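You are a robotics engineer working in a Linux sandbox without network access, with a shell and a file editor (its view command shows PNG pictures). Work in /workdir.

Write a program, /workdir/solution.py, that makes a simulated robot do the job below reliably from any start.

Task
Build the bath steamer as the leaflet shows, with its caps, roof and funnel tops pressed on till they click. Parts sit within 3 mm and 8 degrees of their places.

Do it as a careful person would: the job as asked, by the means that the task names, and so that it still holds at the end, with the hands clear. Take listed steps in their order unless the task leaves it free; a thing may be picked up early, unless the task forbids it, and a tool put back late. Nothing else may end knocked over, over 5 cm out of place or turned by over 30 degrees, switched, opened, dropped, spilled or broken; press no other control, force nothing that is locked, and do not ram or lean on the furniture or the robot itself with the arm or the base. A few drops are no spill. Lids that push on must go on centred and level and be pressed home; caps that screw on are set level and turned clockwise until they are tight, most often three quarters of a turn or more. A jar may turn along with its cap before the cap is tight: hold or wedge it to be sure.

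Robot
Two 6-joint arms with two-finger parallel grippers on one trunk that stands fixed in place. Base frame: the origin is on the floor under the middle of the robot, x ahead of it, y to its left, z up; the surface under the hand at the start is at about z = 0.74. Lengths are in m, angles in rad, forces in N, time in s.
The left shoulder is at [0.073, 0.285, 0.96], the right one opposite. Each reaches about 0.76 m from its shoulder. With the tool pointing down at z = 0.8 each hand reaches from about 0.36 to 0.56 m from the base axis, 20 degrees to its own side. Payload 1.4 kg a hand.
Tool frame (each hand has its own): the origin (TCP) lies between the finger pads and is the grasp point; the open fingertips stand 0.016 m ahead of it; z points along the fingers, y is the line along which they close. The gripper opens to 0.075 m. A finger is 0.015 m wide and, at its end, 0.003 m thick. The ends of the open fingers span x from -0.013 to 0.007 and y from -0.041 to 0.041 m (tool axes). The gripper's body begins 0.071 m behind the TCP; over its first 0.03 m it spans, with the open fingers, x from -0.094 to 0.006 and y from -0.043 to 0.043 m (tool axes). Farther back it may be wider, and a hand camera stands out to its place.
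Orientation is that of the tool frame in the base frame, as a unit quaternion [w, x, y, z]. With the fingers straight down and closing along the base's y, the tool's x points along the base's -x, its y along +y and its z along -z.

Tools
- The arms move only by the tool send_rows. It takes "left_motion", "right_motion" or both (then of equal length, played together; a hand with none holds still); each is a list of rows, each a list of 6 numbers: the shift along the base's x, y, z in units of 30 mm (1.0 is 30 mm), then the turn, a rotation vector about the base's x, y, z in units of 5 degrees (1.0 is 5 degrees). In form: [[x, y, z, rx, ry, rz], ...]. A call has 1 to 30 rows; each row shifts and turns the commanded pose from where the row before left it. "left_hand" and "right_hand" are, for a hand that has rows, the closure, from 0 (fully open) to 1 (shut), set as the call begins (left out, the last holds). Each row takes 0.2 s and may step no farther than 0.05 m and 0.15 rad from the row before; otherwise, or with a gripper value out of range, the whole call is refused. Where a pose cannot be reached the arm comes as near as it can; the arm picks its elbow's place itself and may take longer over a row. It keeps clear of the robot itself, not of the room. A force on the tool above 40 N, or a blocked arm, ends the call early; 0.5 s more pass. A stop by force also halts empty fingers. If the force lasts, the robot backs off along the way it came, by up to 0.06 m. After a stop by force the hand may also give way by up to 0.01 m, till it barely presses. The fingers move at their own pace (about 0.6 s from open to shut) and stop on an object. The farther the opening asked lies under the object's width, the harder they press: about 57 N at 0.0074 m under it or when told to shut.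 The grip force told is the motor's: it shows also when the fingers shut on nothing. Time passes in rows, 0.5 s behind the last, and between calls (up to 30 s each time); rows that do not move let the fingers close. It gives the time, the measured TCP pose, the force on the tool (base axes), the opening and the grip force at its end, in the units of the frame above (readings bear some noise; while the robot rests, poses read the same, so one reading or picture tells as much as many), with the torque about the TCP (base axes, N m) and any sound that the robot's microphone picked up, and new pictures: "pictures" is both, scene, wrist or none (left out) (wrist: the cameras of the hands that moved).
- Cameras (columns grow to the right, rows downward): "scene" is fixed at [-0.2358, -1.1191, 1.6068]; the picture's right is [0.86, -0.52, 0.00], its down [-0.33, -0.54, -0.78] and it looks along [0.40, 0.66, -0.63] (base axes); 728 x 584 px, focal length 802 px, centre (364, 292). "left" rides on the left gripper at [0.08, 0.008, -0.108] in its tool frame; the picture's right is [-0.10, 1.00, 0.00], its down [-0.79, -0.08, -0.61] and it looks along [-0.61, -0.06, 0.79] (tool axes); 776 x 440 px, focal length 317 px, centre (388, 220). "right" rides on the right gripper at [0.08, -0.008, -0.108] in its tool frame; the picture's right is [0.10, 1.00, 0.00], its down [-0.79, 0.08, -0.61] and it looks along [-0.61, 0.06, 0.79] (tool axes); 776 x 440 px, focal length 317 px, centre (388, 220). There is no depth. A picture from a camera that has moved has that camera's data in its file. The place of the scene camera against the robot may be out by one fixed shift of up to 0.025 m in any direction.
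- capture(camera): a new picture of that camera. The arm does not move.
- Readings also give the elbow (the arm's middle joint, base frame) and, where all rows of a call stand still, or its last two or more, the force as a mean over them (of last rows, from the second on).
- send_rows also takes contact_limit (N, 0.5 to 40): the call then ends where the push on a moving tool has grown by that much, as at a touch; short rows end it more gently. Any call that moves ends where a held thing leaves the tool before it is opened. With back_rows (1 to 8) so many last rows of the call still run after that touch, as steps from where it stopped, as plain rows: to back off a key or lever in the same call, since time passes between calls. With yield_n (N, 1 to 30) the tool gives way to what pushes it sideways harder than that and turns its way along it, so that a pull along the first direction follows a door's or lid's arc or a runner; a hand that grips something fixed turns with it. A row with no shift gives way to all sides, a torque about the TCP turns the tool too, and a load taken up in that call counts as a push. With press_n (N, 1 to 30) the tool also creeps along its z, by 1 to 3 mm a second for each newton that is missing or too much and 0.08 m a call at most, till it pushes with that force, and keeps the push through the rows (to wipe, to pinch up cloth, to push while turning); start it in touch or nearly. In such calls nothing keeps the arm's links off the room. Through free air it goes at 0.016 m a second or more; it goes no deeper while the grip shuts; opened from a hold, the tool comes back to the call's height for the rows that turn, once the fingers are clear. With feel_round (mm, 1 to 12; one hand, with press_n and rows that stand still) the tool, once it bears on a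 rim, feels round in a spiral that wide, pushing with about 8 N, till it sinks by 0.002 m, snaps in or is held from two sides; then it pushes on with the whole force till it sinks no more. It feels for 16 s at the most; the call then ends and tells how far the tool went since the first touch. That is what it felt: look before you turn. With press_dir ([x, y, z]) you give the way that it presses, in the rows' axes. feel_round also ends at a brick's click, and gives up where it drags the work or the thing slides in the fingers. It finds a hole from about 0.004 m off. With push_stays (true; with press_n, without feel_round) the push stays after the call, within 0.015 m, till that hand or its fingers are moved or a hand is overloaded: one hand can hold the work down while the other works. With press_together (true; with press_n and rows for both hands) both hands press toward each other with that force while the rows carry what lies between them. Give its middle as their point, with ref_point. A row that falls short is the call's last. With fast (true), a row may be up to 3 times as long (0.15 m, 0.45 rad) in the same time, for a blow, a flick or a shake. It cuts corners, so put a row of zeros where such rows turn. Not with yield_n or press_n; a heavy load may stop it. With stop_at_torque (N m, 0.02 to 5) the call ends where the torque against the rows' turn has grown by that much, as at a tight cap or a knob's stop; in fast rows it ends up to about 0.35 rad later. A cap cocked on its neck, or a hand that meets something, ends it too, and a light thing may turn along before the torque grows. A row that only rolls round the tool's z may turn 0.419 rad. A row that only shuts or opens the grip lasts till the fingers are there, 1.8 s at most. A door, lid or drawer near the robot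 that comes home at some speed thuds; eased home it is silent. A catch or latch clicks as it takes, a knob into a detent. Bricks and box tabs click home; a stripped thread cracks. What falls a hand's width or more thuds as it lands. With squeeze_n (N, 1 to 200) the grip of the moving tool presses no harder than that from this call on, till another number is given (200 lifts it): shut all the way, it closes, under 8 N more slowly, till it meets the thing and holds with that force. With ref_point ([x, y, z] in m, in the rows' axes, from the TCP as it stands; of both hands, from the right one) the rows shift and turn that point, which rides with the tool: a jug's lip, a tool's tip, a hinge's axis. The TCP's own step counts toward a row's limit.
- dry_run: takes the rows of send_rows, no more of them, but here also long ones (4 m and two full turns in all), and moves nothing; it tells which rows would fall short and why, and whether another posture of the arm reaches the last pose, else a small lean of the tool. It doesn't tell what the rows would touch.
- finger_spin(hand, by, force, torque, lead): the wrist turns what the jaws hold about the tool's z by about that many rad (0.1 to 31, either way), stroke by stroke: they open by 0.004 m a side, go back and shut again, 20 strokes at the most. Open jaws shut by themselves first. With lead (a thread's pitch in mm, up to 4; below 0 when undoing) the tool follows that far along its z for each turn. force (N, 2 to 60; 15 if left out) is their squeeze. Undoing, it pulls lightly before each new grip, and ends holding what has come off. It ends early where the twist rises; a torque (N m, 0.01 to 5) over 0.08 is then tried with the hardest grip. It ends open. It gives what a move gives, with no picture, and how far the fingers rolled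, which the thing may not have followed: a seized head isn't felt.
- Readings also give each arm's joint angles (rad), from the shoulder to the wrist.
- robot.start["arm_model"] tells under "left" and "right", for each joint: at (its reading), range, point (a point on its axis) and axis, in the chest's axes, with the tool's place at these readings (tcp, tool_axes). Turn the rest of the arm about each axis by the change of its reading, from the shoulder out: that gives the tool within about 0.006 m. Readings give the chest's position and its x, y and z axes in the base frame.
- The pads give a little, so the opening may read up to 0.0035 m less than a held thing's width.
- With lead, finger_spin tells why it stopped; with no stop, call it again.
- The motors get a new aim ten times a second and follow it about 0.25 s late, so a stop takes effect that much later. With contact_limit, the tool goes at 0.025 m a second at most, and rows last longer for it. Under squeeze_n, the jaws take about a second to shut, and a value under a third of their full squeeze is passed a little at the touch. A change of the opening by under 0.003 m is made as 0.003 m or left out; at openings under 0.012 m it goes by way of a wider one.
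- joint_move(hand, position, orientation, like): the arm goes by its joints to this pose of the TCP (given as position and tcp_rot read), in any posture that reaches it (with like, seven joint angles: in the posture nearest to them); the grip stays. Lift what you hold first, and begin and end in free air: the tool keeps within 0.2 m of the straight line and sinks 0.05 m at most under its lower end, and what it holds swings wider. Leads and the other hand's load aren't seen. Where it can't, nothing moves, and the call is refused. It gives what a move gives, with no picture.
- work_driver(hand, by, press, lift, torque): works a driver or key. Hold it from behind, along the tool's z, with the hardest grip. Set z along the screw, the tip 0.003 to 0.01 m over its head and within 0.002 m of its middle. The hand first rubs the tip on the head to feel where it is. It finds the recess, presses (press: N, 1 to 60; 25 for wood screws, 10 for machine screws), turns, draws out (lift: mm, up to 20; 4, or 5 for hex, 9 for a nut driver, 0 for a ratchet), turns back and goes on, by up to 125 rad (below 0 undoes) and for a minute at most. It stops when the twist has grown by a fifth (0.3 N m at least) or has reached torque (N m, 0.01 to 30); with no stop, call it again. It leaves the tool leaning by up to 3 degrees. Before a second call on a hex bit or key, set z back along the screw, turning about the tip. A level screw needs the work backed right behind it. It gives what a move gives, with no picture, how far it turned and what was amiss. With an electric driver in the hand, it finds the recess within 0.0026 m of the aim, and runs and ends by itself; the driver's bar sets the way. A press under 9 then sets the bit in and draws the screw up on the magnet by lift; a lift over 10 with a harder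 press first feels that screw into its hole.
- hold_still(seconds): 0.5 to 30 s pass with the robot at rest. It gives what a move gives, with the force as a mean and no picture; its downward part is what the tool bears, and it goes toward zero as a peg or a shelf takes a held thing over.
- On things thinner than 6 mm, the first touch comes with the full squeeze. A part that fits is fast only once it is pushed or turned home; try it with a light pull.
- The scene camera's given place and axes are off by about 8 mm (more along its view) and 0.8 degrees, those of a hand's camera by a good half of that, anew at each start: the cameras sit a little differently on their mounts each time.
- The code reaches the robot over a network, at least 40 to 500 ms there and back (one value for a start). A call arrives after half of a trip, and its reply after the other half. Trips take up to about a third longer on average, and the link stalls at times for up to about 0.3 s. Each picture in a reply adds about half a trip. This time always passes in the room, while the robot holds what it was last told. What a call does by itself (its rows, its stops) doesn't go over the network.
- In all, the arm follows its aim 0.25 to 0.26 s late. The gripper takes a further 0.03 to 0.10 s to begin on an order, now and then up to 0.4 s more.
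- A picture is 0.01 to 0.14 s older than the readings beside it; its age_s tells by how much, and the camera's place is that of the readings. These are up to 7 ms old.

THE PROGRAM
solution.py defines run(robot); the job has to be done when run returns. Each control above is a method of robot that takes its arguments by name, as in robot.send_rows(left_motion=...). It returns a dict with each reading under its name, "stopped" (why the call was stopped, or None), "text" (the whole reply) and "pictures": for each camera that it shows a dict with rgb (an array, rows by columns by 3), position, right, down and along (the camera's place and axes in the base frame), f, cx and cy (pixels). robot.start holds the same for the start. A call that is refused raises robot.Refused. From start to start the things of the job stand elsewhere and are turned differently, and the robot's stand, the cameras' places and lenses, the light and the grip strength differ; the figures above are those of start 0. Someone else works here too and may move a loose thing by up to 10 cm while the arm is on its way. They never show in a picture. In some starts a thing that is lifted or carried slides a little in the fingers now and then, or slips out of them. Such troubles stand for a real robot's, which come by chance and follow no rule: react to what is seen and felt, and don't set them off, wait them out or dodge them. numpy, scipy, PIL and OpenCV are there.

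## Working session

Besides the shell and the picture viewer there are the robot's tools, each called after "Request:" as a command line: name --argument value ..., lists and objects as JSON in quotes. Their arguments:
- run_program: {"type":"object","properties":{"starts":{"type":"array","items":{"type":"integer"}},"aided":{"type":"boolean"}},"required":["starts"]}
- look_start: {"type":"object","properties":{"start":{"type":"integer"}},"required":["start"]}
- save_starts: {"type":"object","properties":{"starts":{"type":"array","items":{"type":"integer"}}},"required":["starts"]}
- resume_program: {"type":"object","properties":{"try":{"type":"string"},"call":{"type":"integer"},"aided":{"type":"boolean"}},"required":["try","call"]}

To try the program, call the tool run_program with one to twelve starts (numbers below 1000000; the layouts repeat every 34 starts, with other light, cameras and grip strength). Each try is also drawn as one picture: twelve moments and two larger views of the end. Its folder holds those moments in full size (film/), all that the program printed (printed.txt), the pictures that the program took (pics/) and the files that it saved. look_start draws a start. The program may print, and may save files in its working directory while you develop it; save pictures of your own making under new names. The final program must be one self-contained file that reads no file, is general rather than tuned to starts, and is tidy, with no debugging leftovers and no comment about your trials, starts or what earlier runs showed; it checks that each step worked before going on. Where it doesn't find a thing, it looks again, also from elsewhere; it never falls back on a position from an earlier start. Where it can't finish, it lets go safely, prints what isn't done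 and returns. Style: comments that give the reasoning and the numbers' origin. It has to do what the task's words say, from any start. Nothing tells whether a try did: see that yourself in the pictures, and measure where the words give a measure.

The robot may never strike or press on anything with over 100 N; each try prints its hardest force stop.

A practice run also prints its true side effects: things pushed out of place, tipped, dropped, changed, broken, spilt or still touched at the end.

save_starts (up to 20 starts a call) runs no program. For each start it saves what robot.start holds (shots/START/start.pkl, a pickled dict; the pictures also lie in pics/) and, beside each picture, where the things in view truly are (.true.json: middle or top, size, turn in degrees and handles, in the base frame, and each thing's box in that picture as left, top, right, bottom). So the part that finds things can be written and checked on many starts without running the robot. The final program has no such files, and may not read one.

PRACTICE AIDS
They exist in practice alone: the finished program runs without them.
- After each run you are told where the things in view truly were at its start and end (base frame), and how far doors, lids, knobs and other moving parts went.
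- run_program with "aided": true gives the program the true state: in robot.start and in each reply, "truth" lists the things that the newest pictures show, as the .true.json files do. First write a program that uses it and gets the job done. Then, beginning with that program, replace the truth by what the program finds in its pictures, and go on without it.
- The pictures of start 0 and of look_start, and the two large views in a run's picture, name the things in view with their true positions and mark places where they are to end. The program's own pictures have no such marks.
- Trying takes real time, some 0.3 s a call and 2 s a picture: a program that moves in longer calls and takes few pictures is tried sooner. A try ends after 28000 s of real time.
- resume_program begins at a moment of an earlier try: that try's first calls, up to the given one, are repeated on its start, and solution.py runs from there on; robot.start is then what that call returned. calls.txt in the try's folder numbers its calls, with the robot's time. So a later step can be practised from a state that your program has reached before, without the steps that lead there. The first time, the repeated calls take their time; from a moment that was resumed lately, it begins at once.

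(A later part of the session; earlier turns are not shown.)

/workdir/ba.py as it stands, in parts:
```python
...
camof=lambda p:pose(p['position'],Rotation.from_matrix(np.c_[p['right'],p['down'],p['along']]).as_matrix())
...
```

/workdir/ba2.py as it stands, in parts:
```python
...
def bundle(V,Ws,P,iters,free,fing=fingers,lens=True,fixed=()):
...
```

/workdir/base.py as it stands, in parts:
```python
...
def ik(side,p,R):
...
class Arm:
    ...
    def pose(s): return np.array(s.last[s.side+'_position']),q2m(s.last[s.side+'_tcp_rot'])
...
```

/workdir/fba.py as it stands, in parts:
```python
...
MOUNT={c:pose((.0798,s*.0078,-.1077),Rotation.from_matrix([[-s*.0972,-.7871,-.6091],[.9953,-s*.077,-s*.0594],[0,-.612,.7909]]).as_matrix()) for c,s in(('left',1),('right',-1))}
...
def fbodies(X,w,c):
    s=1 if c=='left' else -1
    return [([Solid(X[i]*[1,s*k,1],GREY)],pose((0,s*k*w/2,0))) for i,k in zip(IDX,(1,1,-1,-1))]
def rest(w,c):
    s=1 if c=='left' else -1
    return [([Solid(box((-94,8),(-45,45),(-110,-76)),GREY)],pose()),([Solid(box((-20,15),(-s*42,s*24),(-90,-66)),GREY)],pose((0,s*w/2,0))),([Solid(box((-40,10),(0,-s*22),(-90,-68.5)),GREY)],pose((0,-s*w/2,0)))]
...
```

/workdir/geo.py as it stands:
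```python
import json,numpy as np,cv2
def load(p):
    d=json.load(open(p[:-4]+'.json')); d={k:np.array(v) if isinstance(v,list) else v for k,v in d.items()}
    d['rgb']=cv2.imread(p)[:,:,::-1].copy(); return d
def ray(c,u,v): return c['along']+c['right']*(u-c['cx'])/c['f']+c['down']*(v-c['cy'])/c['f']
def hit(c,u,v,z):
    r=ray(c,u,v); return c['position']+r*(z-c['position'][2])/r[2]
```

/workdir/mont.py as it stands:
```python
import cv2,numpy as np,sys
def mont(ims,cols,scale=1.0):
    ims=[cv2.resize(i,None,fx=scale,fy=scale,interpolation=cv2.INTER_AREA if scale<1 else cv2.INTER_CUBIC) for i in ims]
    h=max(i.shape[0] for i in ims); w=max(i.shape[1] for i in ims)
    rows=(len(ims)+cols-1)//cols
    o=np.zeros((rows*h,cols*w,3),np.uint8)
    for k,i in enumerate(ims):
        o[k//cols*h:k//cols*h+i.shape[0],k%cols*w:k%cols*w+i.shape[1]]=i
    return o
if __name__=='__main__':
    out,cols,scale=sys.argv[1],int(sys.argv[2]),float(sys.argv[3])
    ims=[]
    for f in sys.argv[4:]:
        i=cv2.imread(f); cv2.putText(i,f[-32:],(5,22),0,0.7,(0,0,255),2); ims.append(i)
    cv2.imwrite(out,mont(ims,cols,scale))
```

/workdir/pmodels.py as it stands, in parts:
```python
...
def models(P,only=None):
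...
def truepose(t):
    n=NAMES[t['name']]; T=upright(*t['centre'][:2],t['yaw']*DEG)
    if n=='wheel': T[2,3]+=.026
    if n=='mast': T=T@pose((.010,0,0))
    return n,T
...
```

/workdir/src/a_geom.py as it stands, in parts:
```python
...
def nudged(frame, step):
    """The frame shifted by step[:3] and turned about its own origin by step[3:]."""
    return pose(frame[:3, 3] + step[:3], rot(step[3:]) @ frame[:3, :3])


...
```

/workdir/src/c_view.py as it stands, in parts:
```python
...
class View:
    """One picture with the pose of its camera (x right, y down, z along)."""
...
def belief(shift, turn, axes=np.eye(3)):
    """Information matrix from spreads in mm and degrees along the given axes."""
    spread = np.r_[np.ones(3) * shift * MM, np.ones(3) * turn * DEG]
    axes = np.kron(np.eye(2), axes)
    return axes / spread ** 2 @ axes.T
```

View /workdir/v/a.png

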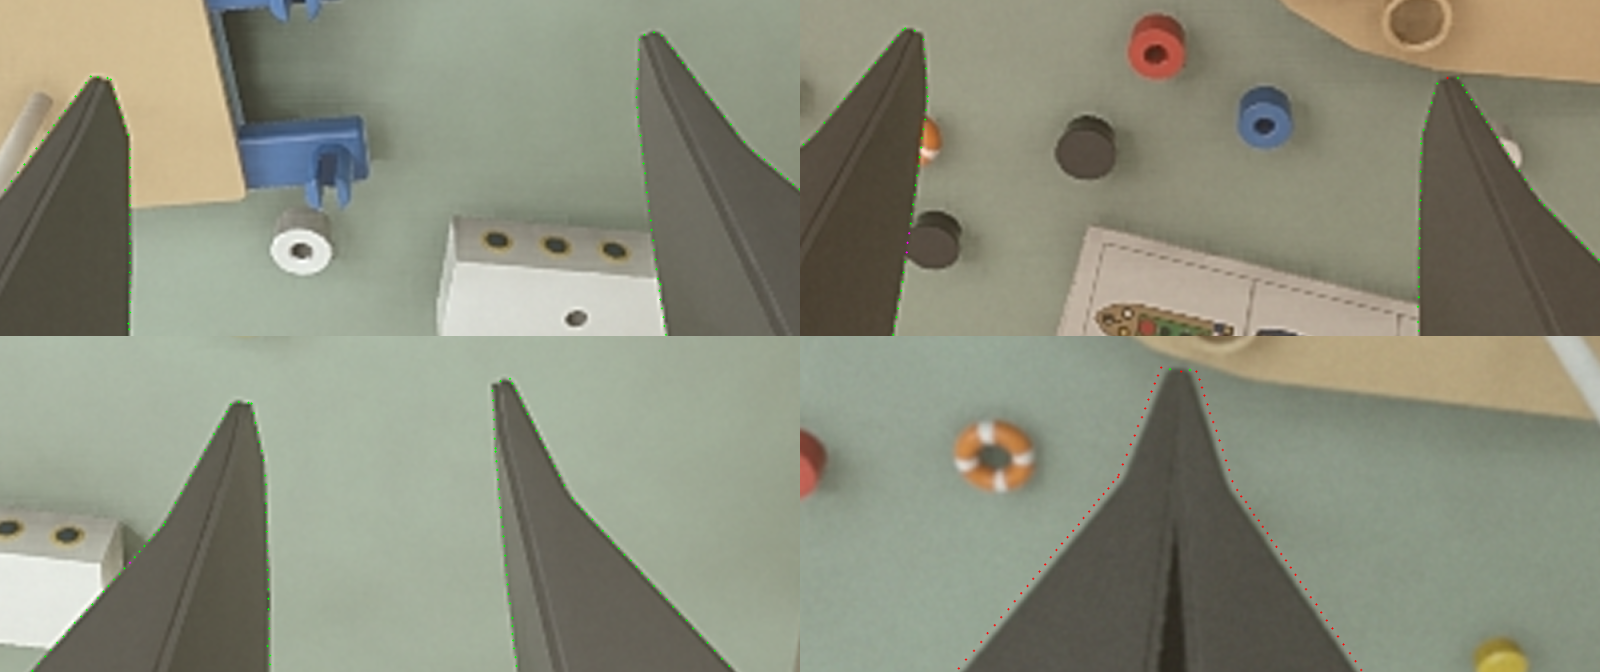

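```bash
cd /workdir; cat > ba3.py <<'E'
from ba2 import *
import fba,glob
from geo import load
from base import ik
X,G=pickle.load(open('fba.pkl','rb'));E=pickle.load(open('camerr.pkl','rb'))
fing=lambda w,c:fba.fbodies(X,w,c)+fba.rest(w,c)
V,Ws,P=pickle.load(open('ba1.pkl','rb')); M=models(P)
for d in V: d['ct']=inv(G[0,d['c']]); d['s']=0
for s in(0,26,29):
    if s: Ws.append([list(truepose(t)) for t in json.load(open(f'shots/{s}/pics/000_scene.true.json'))['things']])
    W=Ws[-1]
    for c in('left','right'):
        fs=sorted(glob.glob(f'runs/007_start{s}/pics/*{c}.png')); C0=camof(load(fs[0]))
        for f in fs[:1]*(s>0)+fs[5:]:
            p=load(f); C=camof(p)@inv(C0)@nudged(C0,E[s,c]); v=View(p,C); ct=inv(G[s,c])
            r=v.fit([(M[n],inv(C)@T) for n,T in W],C,[(a,C@ct@b) for a,b in fing(.075,c)],belief(6,2),30,(8,4,3))
            if r.share>.5: V.append(dict(p=p,C=C@inv(r.frame)@C,c=c,r={c+'_grip_width':.075},ct=ct,w=len(Ws)-1,s=s))
            else: print('drop',f,r.share)
free=[k for k in P if k not in('slot','sl','x4','wt','dl0')]
bundle(V,Ws,P,(5,4,3,2,2),free,fing,lens=False)
for d in V: d['n']=d['v'].last[2].sum(); del d['v']
pickle.dump((V,Ws,P),open('ba2.pkl','wb'))
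for W in Ws: print([(n,np.degrees(np.arcsin(T[2,0])).round(1)) for n,T in W if n=='wheel'])
E
time python3 ba3.py
```

```text
0 56955 med 0.215 0.165 f% k1% bias [(0, 'left'), (0, 'right'), (1, 'left'), (1, 'right'), (2, 'left'), (2, 'right')] [-0.0, 0.0, 0.04, -0.0, -0.0, -0.04, -0.0, 0.0, 0.08, -0.0, 0.0, 0.05, -0.0, 0.0, 0.07, -0.0, -0.0, -0.07]
1 56911 med 0.163 0.16 f% k1% bias [(0, 'left'), (0, 'right'), (1, 'left'), (1, 'right'), (2, 'left'), (2, 'right')] [-0.0, 0.0, 0.05, 0.0, -0.0, -0.03, -0.0, 0.0, 0.07, -0.0, 0.0, 0.02, -0.0, 0.0, 0.05, -0.0, -0.0, -0.08]
2 56840 med 0.159 0.158 f% k1% bias [(0, 'left'), (0, 'right'), (1, 'left'), (1, 'right'), (2, 'left'), (2, 'right')] [-0.0, 0.0, 0.04, 0.0, -0.0, -0.04, -0.0, 0.0, 0.07, -0.0, 0.0, 0.02, -0.0, 0.0, 0.05, -0.0, -0.0, -0.08]
3 56970 med 0.156 0.152 f% k1% bias [(0, 'left'), (0, 'right'), (1, 'left'), (1, 'right'), (2, 'left'), (2, 'right')] [-0.0, 0.0, 0.05, -0.0, -0.0, -0.03, -0.0, 0.0, 0.09, -0.0, 0.0, 0.02, -0.0, -0.0, 0.06, -0.0, 0.0, -0.07]
4 56612 med 0.155 0.154 f% k1% bias [(0, 'left'), (0, 'right'), (1, 'left'), (1, 'right'), (2, 'left'), (2, 'right')] [-0.0, 0.0, 0.05, 0.0, -0.0, -0.04, -0.0, 0.0, 0.06, -0.0, 0.0, 0.03, -0.0, -0.0, 0.08, -0.0, 0.0, -0.08]
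dz=36.0 dt=5.2 xs=-118.1 hw=49.8 x1=77.2 x2=111.8 y2=42.9 x3=141.3 y3=27.4 y4=6.4 ox=-163.8 oy0=26.4 oy1=49.7 oz0=18.2 oz1=30.3 px=-151.2 py=38.0 pr=7.9 pz=52.9 ps=3.5 pb=30.7 pin0=-53.1 pin1=-3.1 pinr=3.9 pinz=132.8 sx=92.1 sy=23.0 mx=133.3 sr=13.7 si=10.6 sz=45.1 rr=12.3 rh=15.8 ri=4.9 cr=11.3 ch=11.5 cc=1.9 tr=12.3 tR=14.4 th=15.8 tt=2.6 fr=20.9 fh=8.8 fH=14.0? wr=18.0 wh=27.7 wb=13.9 wH=34.3 sw=26.0 sh=29.4 shx=24.9 shx2=-25.1 shr=4.4 dl1=87.8 dw=28.9 dh=8.6 dhx=22.9 dhx2=-27.1 dhr=4.6 da=-65.2 dar=6.1 daz=26.9 df=64.9 dfr=7.9 dfz=18.8? br=9.7 bh=23.4 bn=6.4? bH=29.8? hr=8.4 hz=35.5 kr=9.4 kr0=7.4 kz=40.2 kH=46.4 mr=9.8 mh=24.1 mc=27.8 mp=3.2 mH=96.3 fz0=73.3 fz1=92.9 fx=-32.6? lr=10.5 lt=5.2 wR=27.5 wy=20.0 wd=18.9 wdy=22.1 hub=4.3 huby=28.9 axr=2.8 axy=44.8
[('wheel', np.float64(22.0))]
[('wheel', np.float64(-20.3))]
[('wheel', np.float64(13.1))]
real	1m14.820s
user	1m37.370s
sys	0m1.780s
```

```bash
cd /workdir; cat > armerr.py <<'E'
from ba import *
import fba
from base import ik
np.set_printoptions(precision=1,suppress=True,linewidth=200)
V,Ws,P=pickle.load(open('ba2.pkl','rb'))
for s,c in((0,'left'),(0,'right'),(26,'right'),(29,'right')):
    print(s,c)
    for d in V:
        if (d['s'],d['c'])!=(s,c) or d['n']<250: continue
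        Tr=camof(d['p'])@inv(fba.MOUNT[c]); Tt=d['C']@d['ct']
        q=ik(c,Tr[:3,3],Tr[:3,:3]); qt=ik(c,Tt[:3,3],Tt[:3,:3])
        k=np.r_[[1e3]*3,[57.3]*3]
        print(np.degrees(q).round().astype(int),'dq',None if qt is None else np.degrees(qt-q),'world',gap(Tt,Tr)*k,'tool',gap(inv(Tr)@Tt,pose())*k)
E
python3 armerr.py
```

```text
0 left
[50 29 70 81 90 50] dq [-1.2  0.6 -0.   1.2 -1.4 -2.1] world [-0.   7.  -1.9  0.3  2.2 -0.9] tool [ 0.   7.   1.8 -0.3  2.2  0.9]
[47 32 70 78 90 47] dq [-1.1  0.7 -0.4  1.4 -1.5 -2. ] world [-0.5  6.5 -1.3  0.2  2.3 -0.9] tool [ 0.5  6.5  1.3 -0.2  2.3  0.9]
[ 47  36  89  32  81 -21] dq [-1.3  1.1 -0.8  2.2 -2.  -2.4] world [ 1.1  8.9 -6.   0.8  2.1 -1.6] tool [9.8 4.1 2.1 2.2 1.5 0.8]
[ 48  32 103  12 100  15] dq [-1.4  0.9 -0.4  1.5 -2.4 -2.5] world [ 0.6  8.8 -8.   1.3  2.2 -1.9] tool [7.8 7.9 4.3 1.1 2.5 1.6]
[41 46 72 62 95 81] dq [-1.   1.  -1.1  1.8 -1.4 -2. ] world [-1.2  6.3 -2.4  0.2  2.3 -1. ] tool [-2.9  5.6  2.7 -1.5  1.7  1.2]
[38 35 93 52 90 39] dq [-1.2  0.9 -0.8  1.6 -1.5 -2.2] world [-0.6  6.4 -0.7 -0.2  2.3 -1. ] tool [0.5 6.4 0.7 0.2 2.3 1. ]
[ 46  21 114  26  82 -23] dq [-1.6  1.  -0.6  2.  -2.  -2.6] world [ 0.7  8.4 -4.2  0.6  2.2 -1.4] tool [8.6 3.5 1.4 2.2 1.3 0.7]
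[ 16  18 116  46  90  16] dq [-1.2  1.  -1.2  1.7 -1.9 -2.1] world [-1.2  2.3  0.8 -1.4  2.  -0.9] tool [ 1.2  2.2 -0.8  1.5  2.   0.9]
[ 21   5 138  29 113  69] dq [-1.1  1.1 -0.7  0.8 -1.9 -2.3] world [-3.   1.1 -3.  -0.7  2.5 -1.3] tool [ 2.2  3.   2.2 -0.8  2.2  1.7]
[ 26   4 127  39  86 -24] dq [-1.8  1.1 -0.9  1.7 -1.9 -2.6] world [-0.9  5.1 -1.6 -0.6  2.2 -1.1] tool [4.7 2.6 0.8 2.2 1.  0.7]
[ 12  23 124   8  95  10] dq [-1.   1.2 -1.3  1.7 -2.3 -2.1] world [-1.8  1.7 -4.  -0.9  2.  -1.9] tool [3.3 1.7 2.9 1.6 2.  1.3]
[42 56 65 29 96 11] dq [-1.1  1.3 -1.4  2.3 -2.1 -2.3] world [-0.   8.7 -7.8  1.   2.3 -1.9] tool [7.7 7.6 4.6 1.2 2.5 1.5]
[  6   2 110  69  90 -34] dq [-1.3  1.3 -1.4  1.8 -2.  -2.1] world [-0.8  0.9  0.5 -1.8  1.9 -0.8] tool [ 1.2  0.1 -0.5  2.6  0.3  0.8]
[ 0  9 97 74 90  0] dq [-0.9  1.3 -1.5  1.8 -2.  -1.8] world [-0.7 -0.1  1.2 -2.   1.5 -0.9] tool [ 0.7 -0.1 -1.2  2.   1.6  0.9]
[  6  47  40  79  87 -13] dq [-0.9  2.7 -4.3  3.7 -2.  -1.7] world [-2.1  3.1 -3.4 -1.4  2.1 -1.2] tool [3.8 2.2 2.5 2.2 1.6 0.7]
[ 33  40  54  77  86 -26] dq [-1.1  1.6 -1.9  2.5 -1.8 -2.1] world [-0.7  5.6 -3.6 -0.2  2.6 -1.2] tool [5.7 2.3 2.7 2.5 1.1 0.8]
[43 39 54 87 90 43] dq [-1.2  0.9 -0.5  1.4 -1.5 -2. ] world [ 0.1  6.7 -2.1  0.1  2.3 -0.8] tool [-0.1  6.7  2.1 -0.1  2.3  0.8]
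0 right
[ -3 -10 116  74  90  -4] dq [ 0.3  2.1 -1.4  1.9  0.6 -0.5] world [-1.3 -1.1  1.  -0.4  2.6  0.8] tool [ 1.3 -1.1 -1.   0.4  2.6 -0.7]
[-35  17  92  71  90 -35] dq [ 1.1  2.3 -2.3  3.1 -0.   0.5] world [ 1.3  6.4 -0.9  1.7  2.5  0.5] tool [-1.3  6.4  0.9 -1.7  2.5 -0.5]
[-61  14 128  24  77 -40] dq [ 2.2  1.9 -0.9  2.3  0.3  1.9] world [ 5.4 14.4 -7.3  3.3  1.8  0.3] tool [ 2.3 15.4  6.9 -2.5  2.8  0.6]
[-33  21 103  56  90 -33] dq [ 1.1  2.1 -2.4  3.4  0.1  0.6] world [0.9 7.  0.1 1.6 2.6 0.5] tool [-0.9  7.  -0.1 -1.6  2.6 -0.5]
[-35  11 116  32  76 -33] dq [ 1.3  2.1 -1.8  2.8  0.6  0.9] world [ 0.2  8.7 -5.7  1.7  2.9  0.3] tool [ 2.2  8.7  5.2 -1.7  2.9  0.4]
[-22  11 136  24  86 -23] dq [ 1.1  1.9 -2.   3.   0.3  0.6] world [-1.7  5.6 -1.2  0.9  2.8  0.5] tool [ 1.9  5.6  0.9 -1.   2.8 -0.3]
[-45  -2 152  10  91   4] dq [ 2.6  2.3 -1.2  2.1  0.6  2.2] world [ 2.3 11.5 -5.1  2.2  2.2  0.3] tool [ 8.6  9.2  2.3  0.1  3.1 -0.3]
[ -1  30 102  48  90  -1] dq [ 0.6  1.9 -3.   3.7  0.7 -0.2] world [-1.4  1.1  1.8 -0.6  2.7  0.8] tool [ 1.4  1.1 -1.8  0.6  2.7 -0.8]
[ -4  15 126  23  70 -52] dq [ 0.4  2.1 -2.6  3.5  0.6 -0.2] world [-2.4  0.4 -3.2 -0.4  3.1  0.4] tool [ 2.5  2.1  2.3 -2.   2.3  0.4]
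[ -5  19 112  42  97  44] dq [ 0.8  2.  -2.6  3.5  0.5 -0. ] world [-2.4  3.1 -0.7 -0.3  2.9  0.7] tool [ 4.   0.2 -0.   2.3  1.7 -1.1]
[-8 40 96 25 88 -7] dq [ 0.7  2.2 -3.6  4.7  0.6  0.1] world [-2.5  4.  -3.2 -0.1  3.3  0.4] tool [ 3.5  4.   2.1 -0.   3.3 -0.4]
[ 2 33 98 25 87 -7] dq [ 0.3  2.1 -3.2  4.3  0.7 -0.2] world [-3.2  0.2 -4.  -0.9  3.1  0.2] tool [ 4.5  0.7  2.3  0.2  3.2 -0.3]
[22 29 81 69 90 11] dq [-0.1  2.2 -3.3  3.8  1.1 -0.9] world [-0.3 -5.1  1.8 -2.   2.1  0.8] tool [ 1.2 -4.9 -1.8  1.6  2.5 -0.8]
[ 19  10 104  53  75 -49] dq [-0.4  2.2 -2.3  3.4  0.9 -1.1] world [-1.7 -6.2 -3.1 -2.   2.6  0.5] tool [ 7.1 -0.6  0.7 -1.8  2.8  0.1]
[39 39 82 48 91  9] dq [-0.3  1.6 -2.3  3.9  1.2 -1.2] world [-1.  -9.5 -1.  -3.   1.6  0.7] tool [ 5.8 -7.7 -0.   1.6  2.9 -1. ]
[ 22  14 128  38  90   2] dq [-0.6  1.5 -1.9  3.   1.1 -1.3] world [-0.6 -7.3  2.1 -2.   2.   0.7] tool [ 3.  -6.7 -2.1  1.2  2.6 -0.7]
[ 24  35  62  59  83 -15] dq [-0.3  2.8 -4.3  4.8  0.8 -0.8] world [-1.7 -6.1 -4.5 -2.2  2.6  0.2] tool [ 6.7 -3.6  1.9 -0.   3.4 -0.2]
[ 0  9 97 74 90  0] dq [ 0.2  2.2 -2.3  2.8  0.7 -0.4] world [-1.2 -1.5  1.2 -0.7  2.6  0.6] tool [ 1.2 -1.5 -1.2  0.7  2.6 -0.6]
[25 38 55 77 88 -9] dq [-0.1  2.8 -4.4  4.6  1.1 -0.8] world [-2.  -6.  -0.6 -2.3  2.2  0.5] tool [ 5.1 -3.8 -0.3  0.6  3.1 -0.6]
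[-40  31  67  82  90 -25] dq [ 1.1  2.9 -3.7  4.   0.   0.4] world [ 3.2  7.3 -1.2  2.   2.5  0.7] tool [-1.2  7.8  1.2 -1.3  2.9 -0.7]
26 right
[-47   3 103  73  90 -47] dq [-1.1 -0.2  0.   0.2 -1.6 -5.2] world [-1.3 -3.  -0.   1.1 -1.1  4.1] tool [ 1.3 -3.   0.  -1.1 -1.2 -4.1]
[ 0  9 97 74 90  0] dq [ 0.  -0.8  0.4 -0.2 -0.8 -4.2] world [-1.1 -0.8  1.6  0.8 -0.6  4.2] tool [ 1.1 -0.8 -1.6 -0.8 -0.6 -4.2]
[ 25  38  55  77  89 -10] dq [ 0.2 -0.4  0.6 -0.4 -0.4 -3.9] world [ 0.2 -0.5  0.5 -0.2 -0.4  4.1] tool [ 0.1 -0.5 -0.5 -0.4 -0.3 -4.1]
[10 38 58 72 99 34] dq [ 0.1 -0.9  1.5 -1.  -0.6 -4.1] world [-2.9 -0.3  0.3 -0.3  0.1  4.2] tool [ 2.4 -1.5 -0.9 -0.8 -0.1 -4.2]
[-19  43  46  76  84 -23] dq [-0.4 -0.7  1.  -0.4 -1.1 -4.3] world [-1.1 -2.8  0.8 -0.2 -0.5  4. ] tool [ 1.  -2.7 -1.1 -0.9 -0.5 -3.9]
[-40  31  68  82  90 -25] dq [-0.7 -0.3  0.7 -0.4 -1.6 -4.8] world [-1.8 -2.7 -1.5  1.2 -1.1  4.1] tool [ 1.  -3.1  1.4 -1.5 -0.7 -4.1]
29 right
[-7  3 99 78 90 -7] dq [ 0.2 -1.7  0.9 -0.5  0.6  0.7] world [-2.5 -0.2  2.7 -0.8 -1.2 -0.5] tool [ 2.5 -0.2 -2.7  0.8 -1.2  0.5]
[ 0 10 97 74 90  0] dq [ 0.5 -1.7  1.2 -0.8  0.8  1. ] world [-2.   0.8  2.3 -0.8 -1.3 -0.5] tool [ 2.   0.8 -2.3  0.8 -1.3  0.5]
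[25 37 56 76 88 -9] dq [ 0.8 -1.5  2.2 -1.6  1.4  1.2] world [-2.4  1.9  1.5 -0.6 -1.3 -0.7] tool [ 0.6  3.  -1.7  1.4 -0.7  0.5]
[10 37 58 72 98 34] dq [ 0.6 -1.6  2.2 -1.5  1.1  1.1] world [-1.4  1.6  2.1 -0.6 -1.2 -0.7] tool [ 1.3  0.9 -2.5  0.2 -1.4  0.7]
[-19  44  46  77  84 -23] dq [-0.2 -1.8  2.7 -1.6  0.4  0.6] world [-2.9 -1.8  1.6 -0.5 -0.5 -0.9] tool [ 2.5 -1.5 -2.3  0.7 -0.5  0.7]
[-40  31  68  81  90 -25] dq [-0.7 -1.1  1.3 -1.1 -0.1 -0.1] world [-3.2 -2.9  0.7 -0.5 -0.7 -0.6] tool [ 2.3 -3.6 -0.7  0.3 -0.8  0.6]
```

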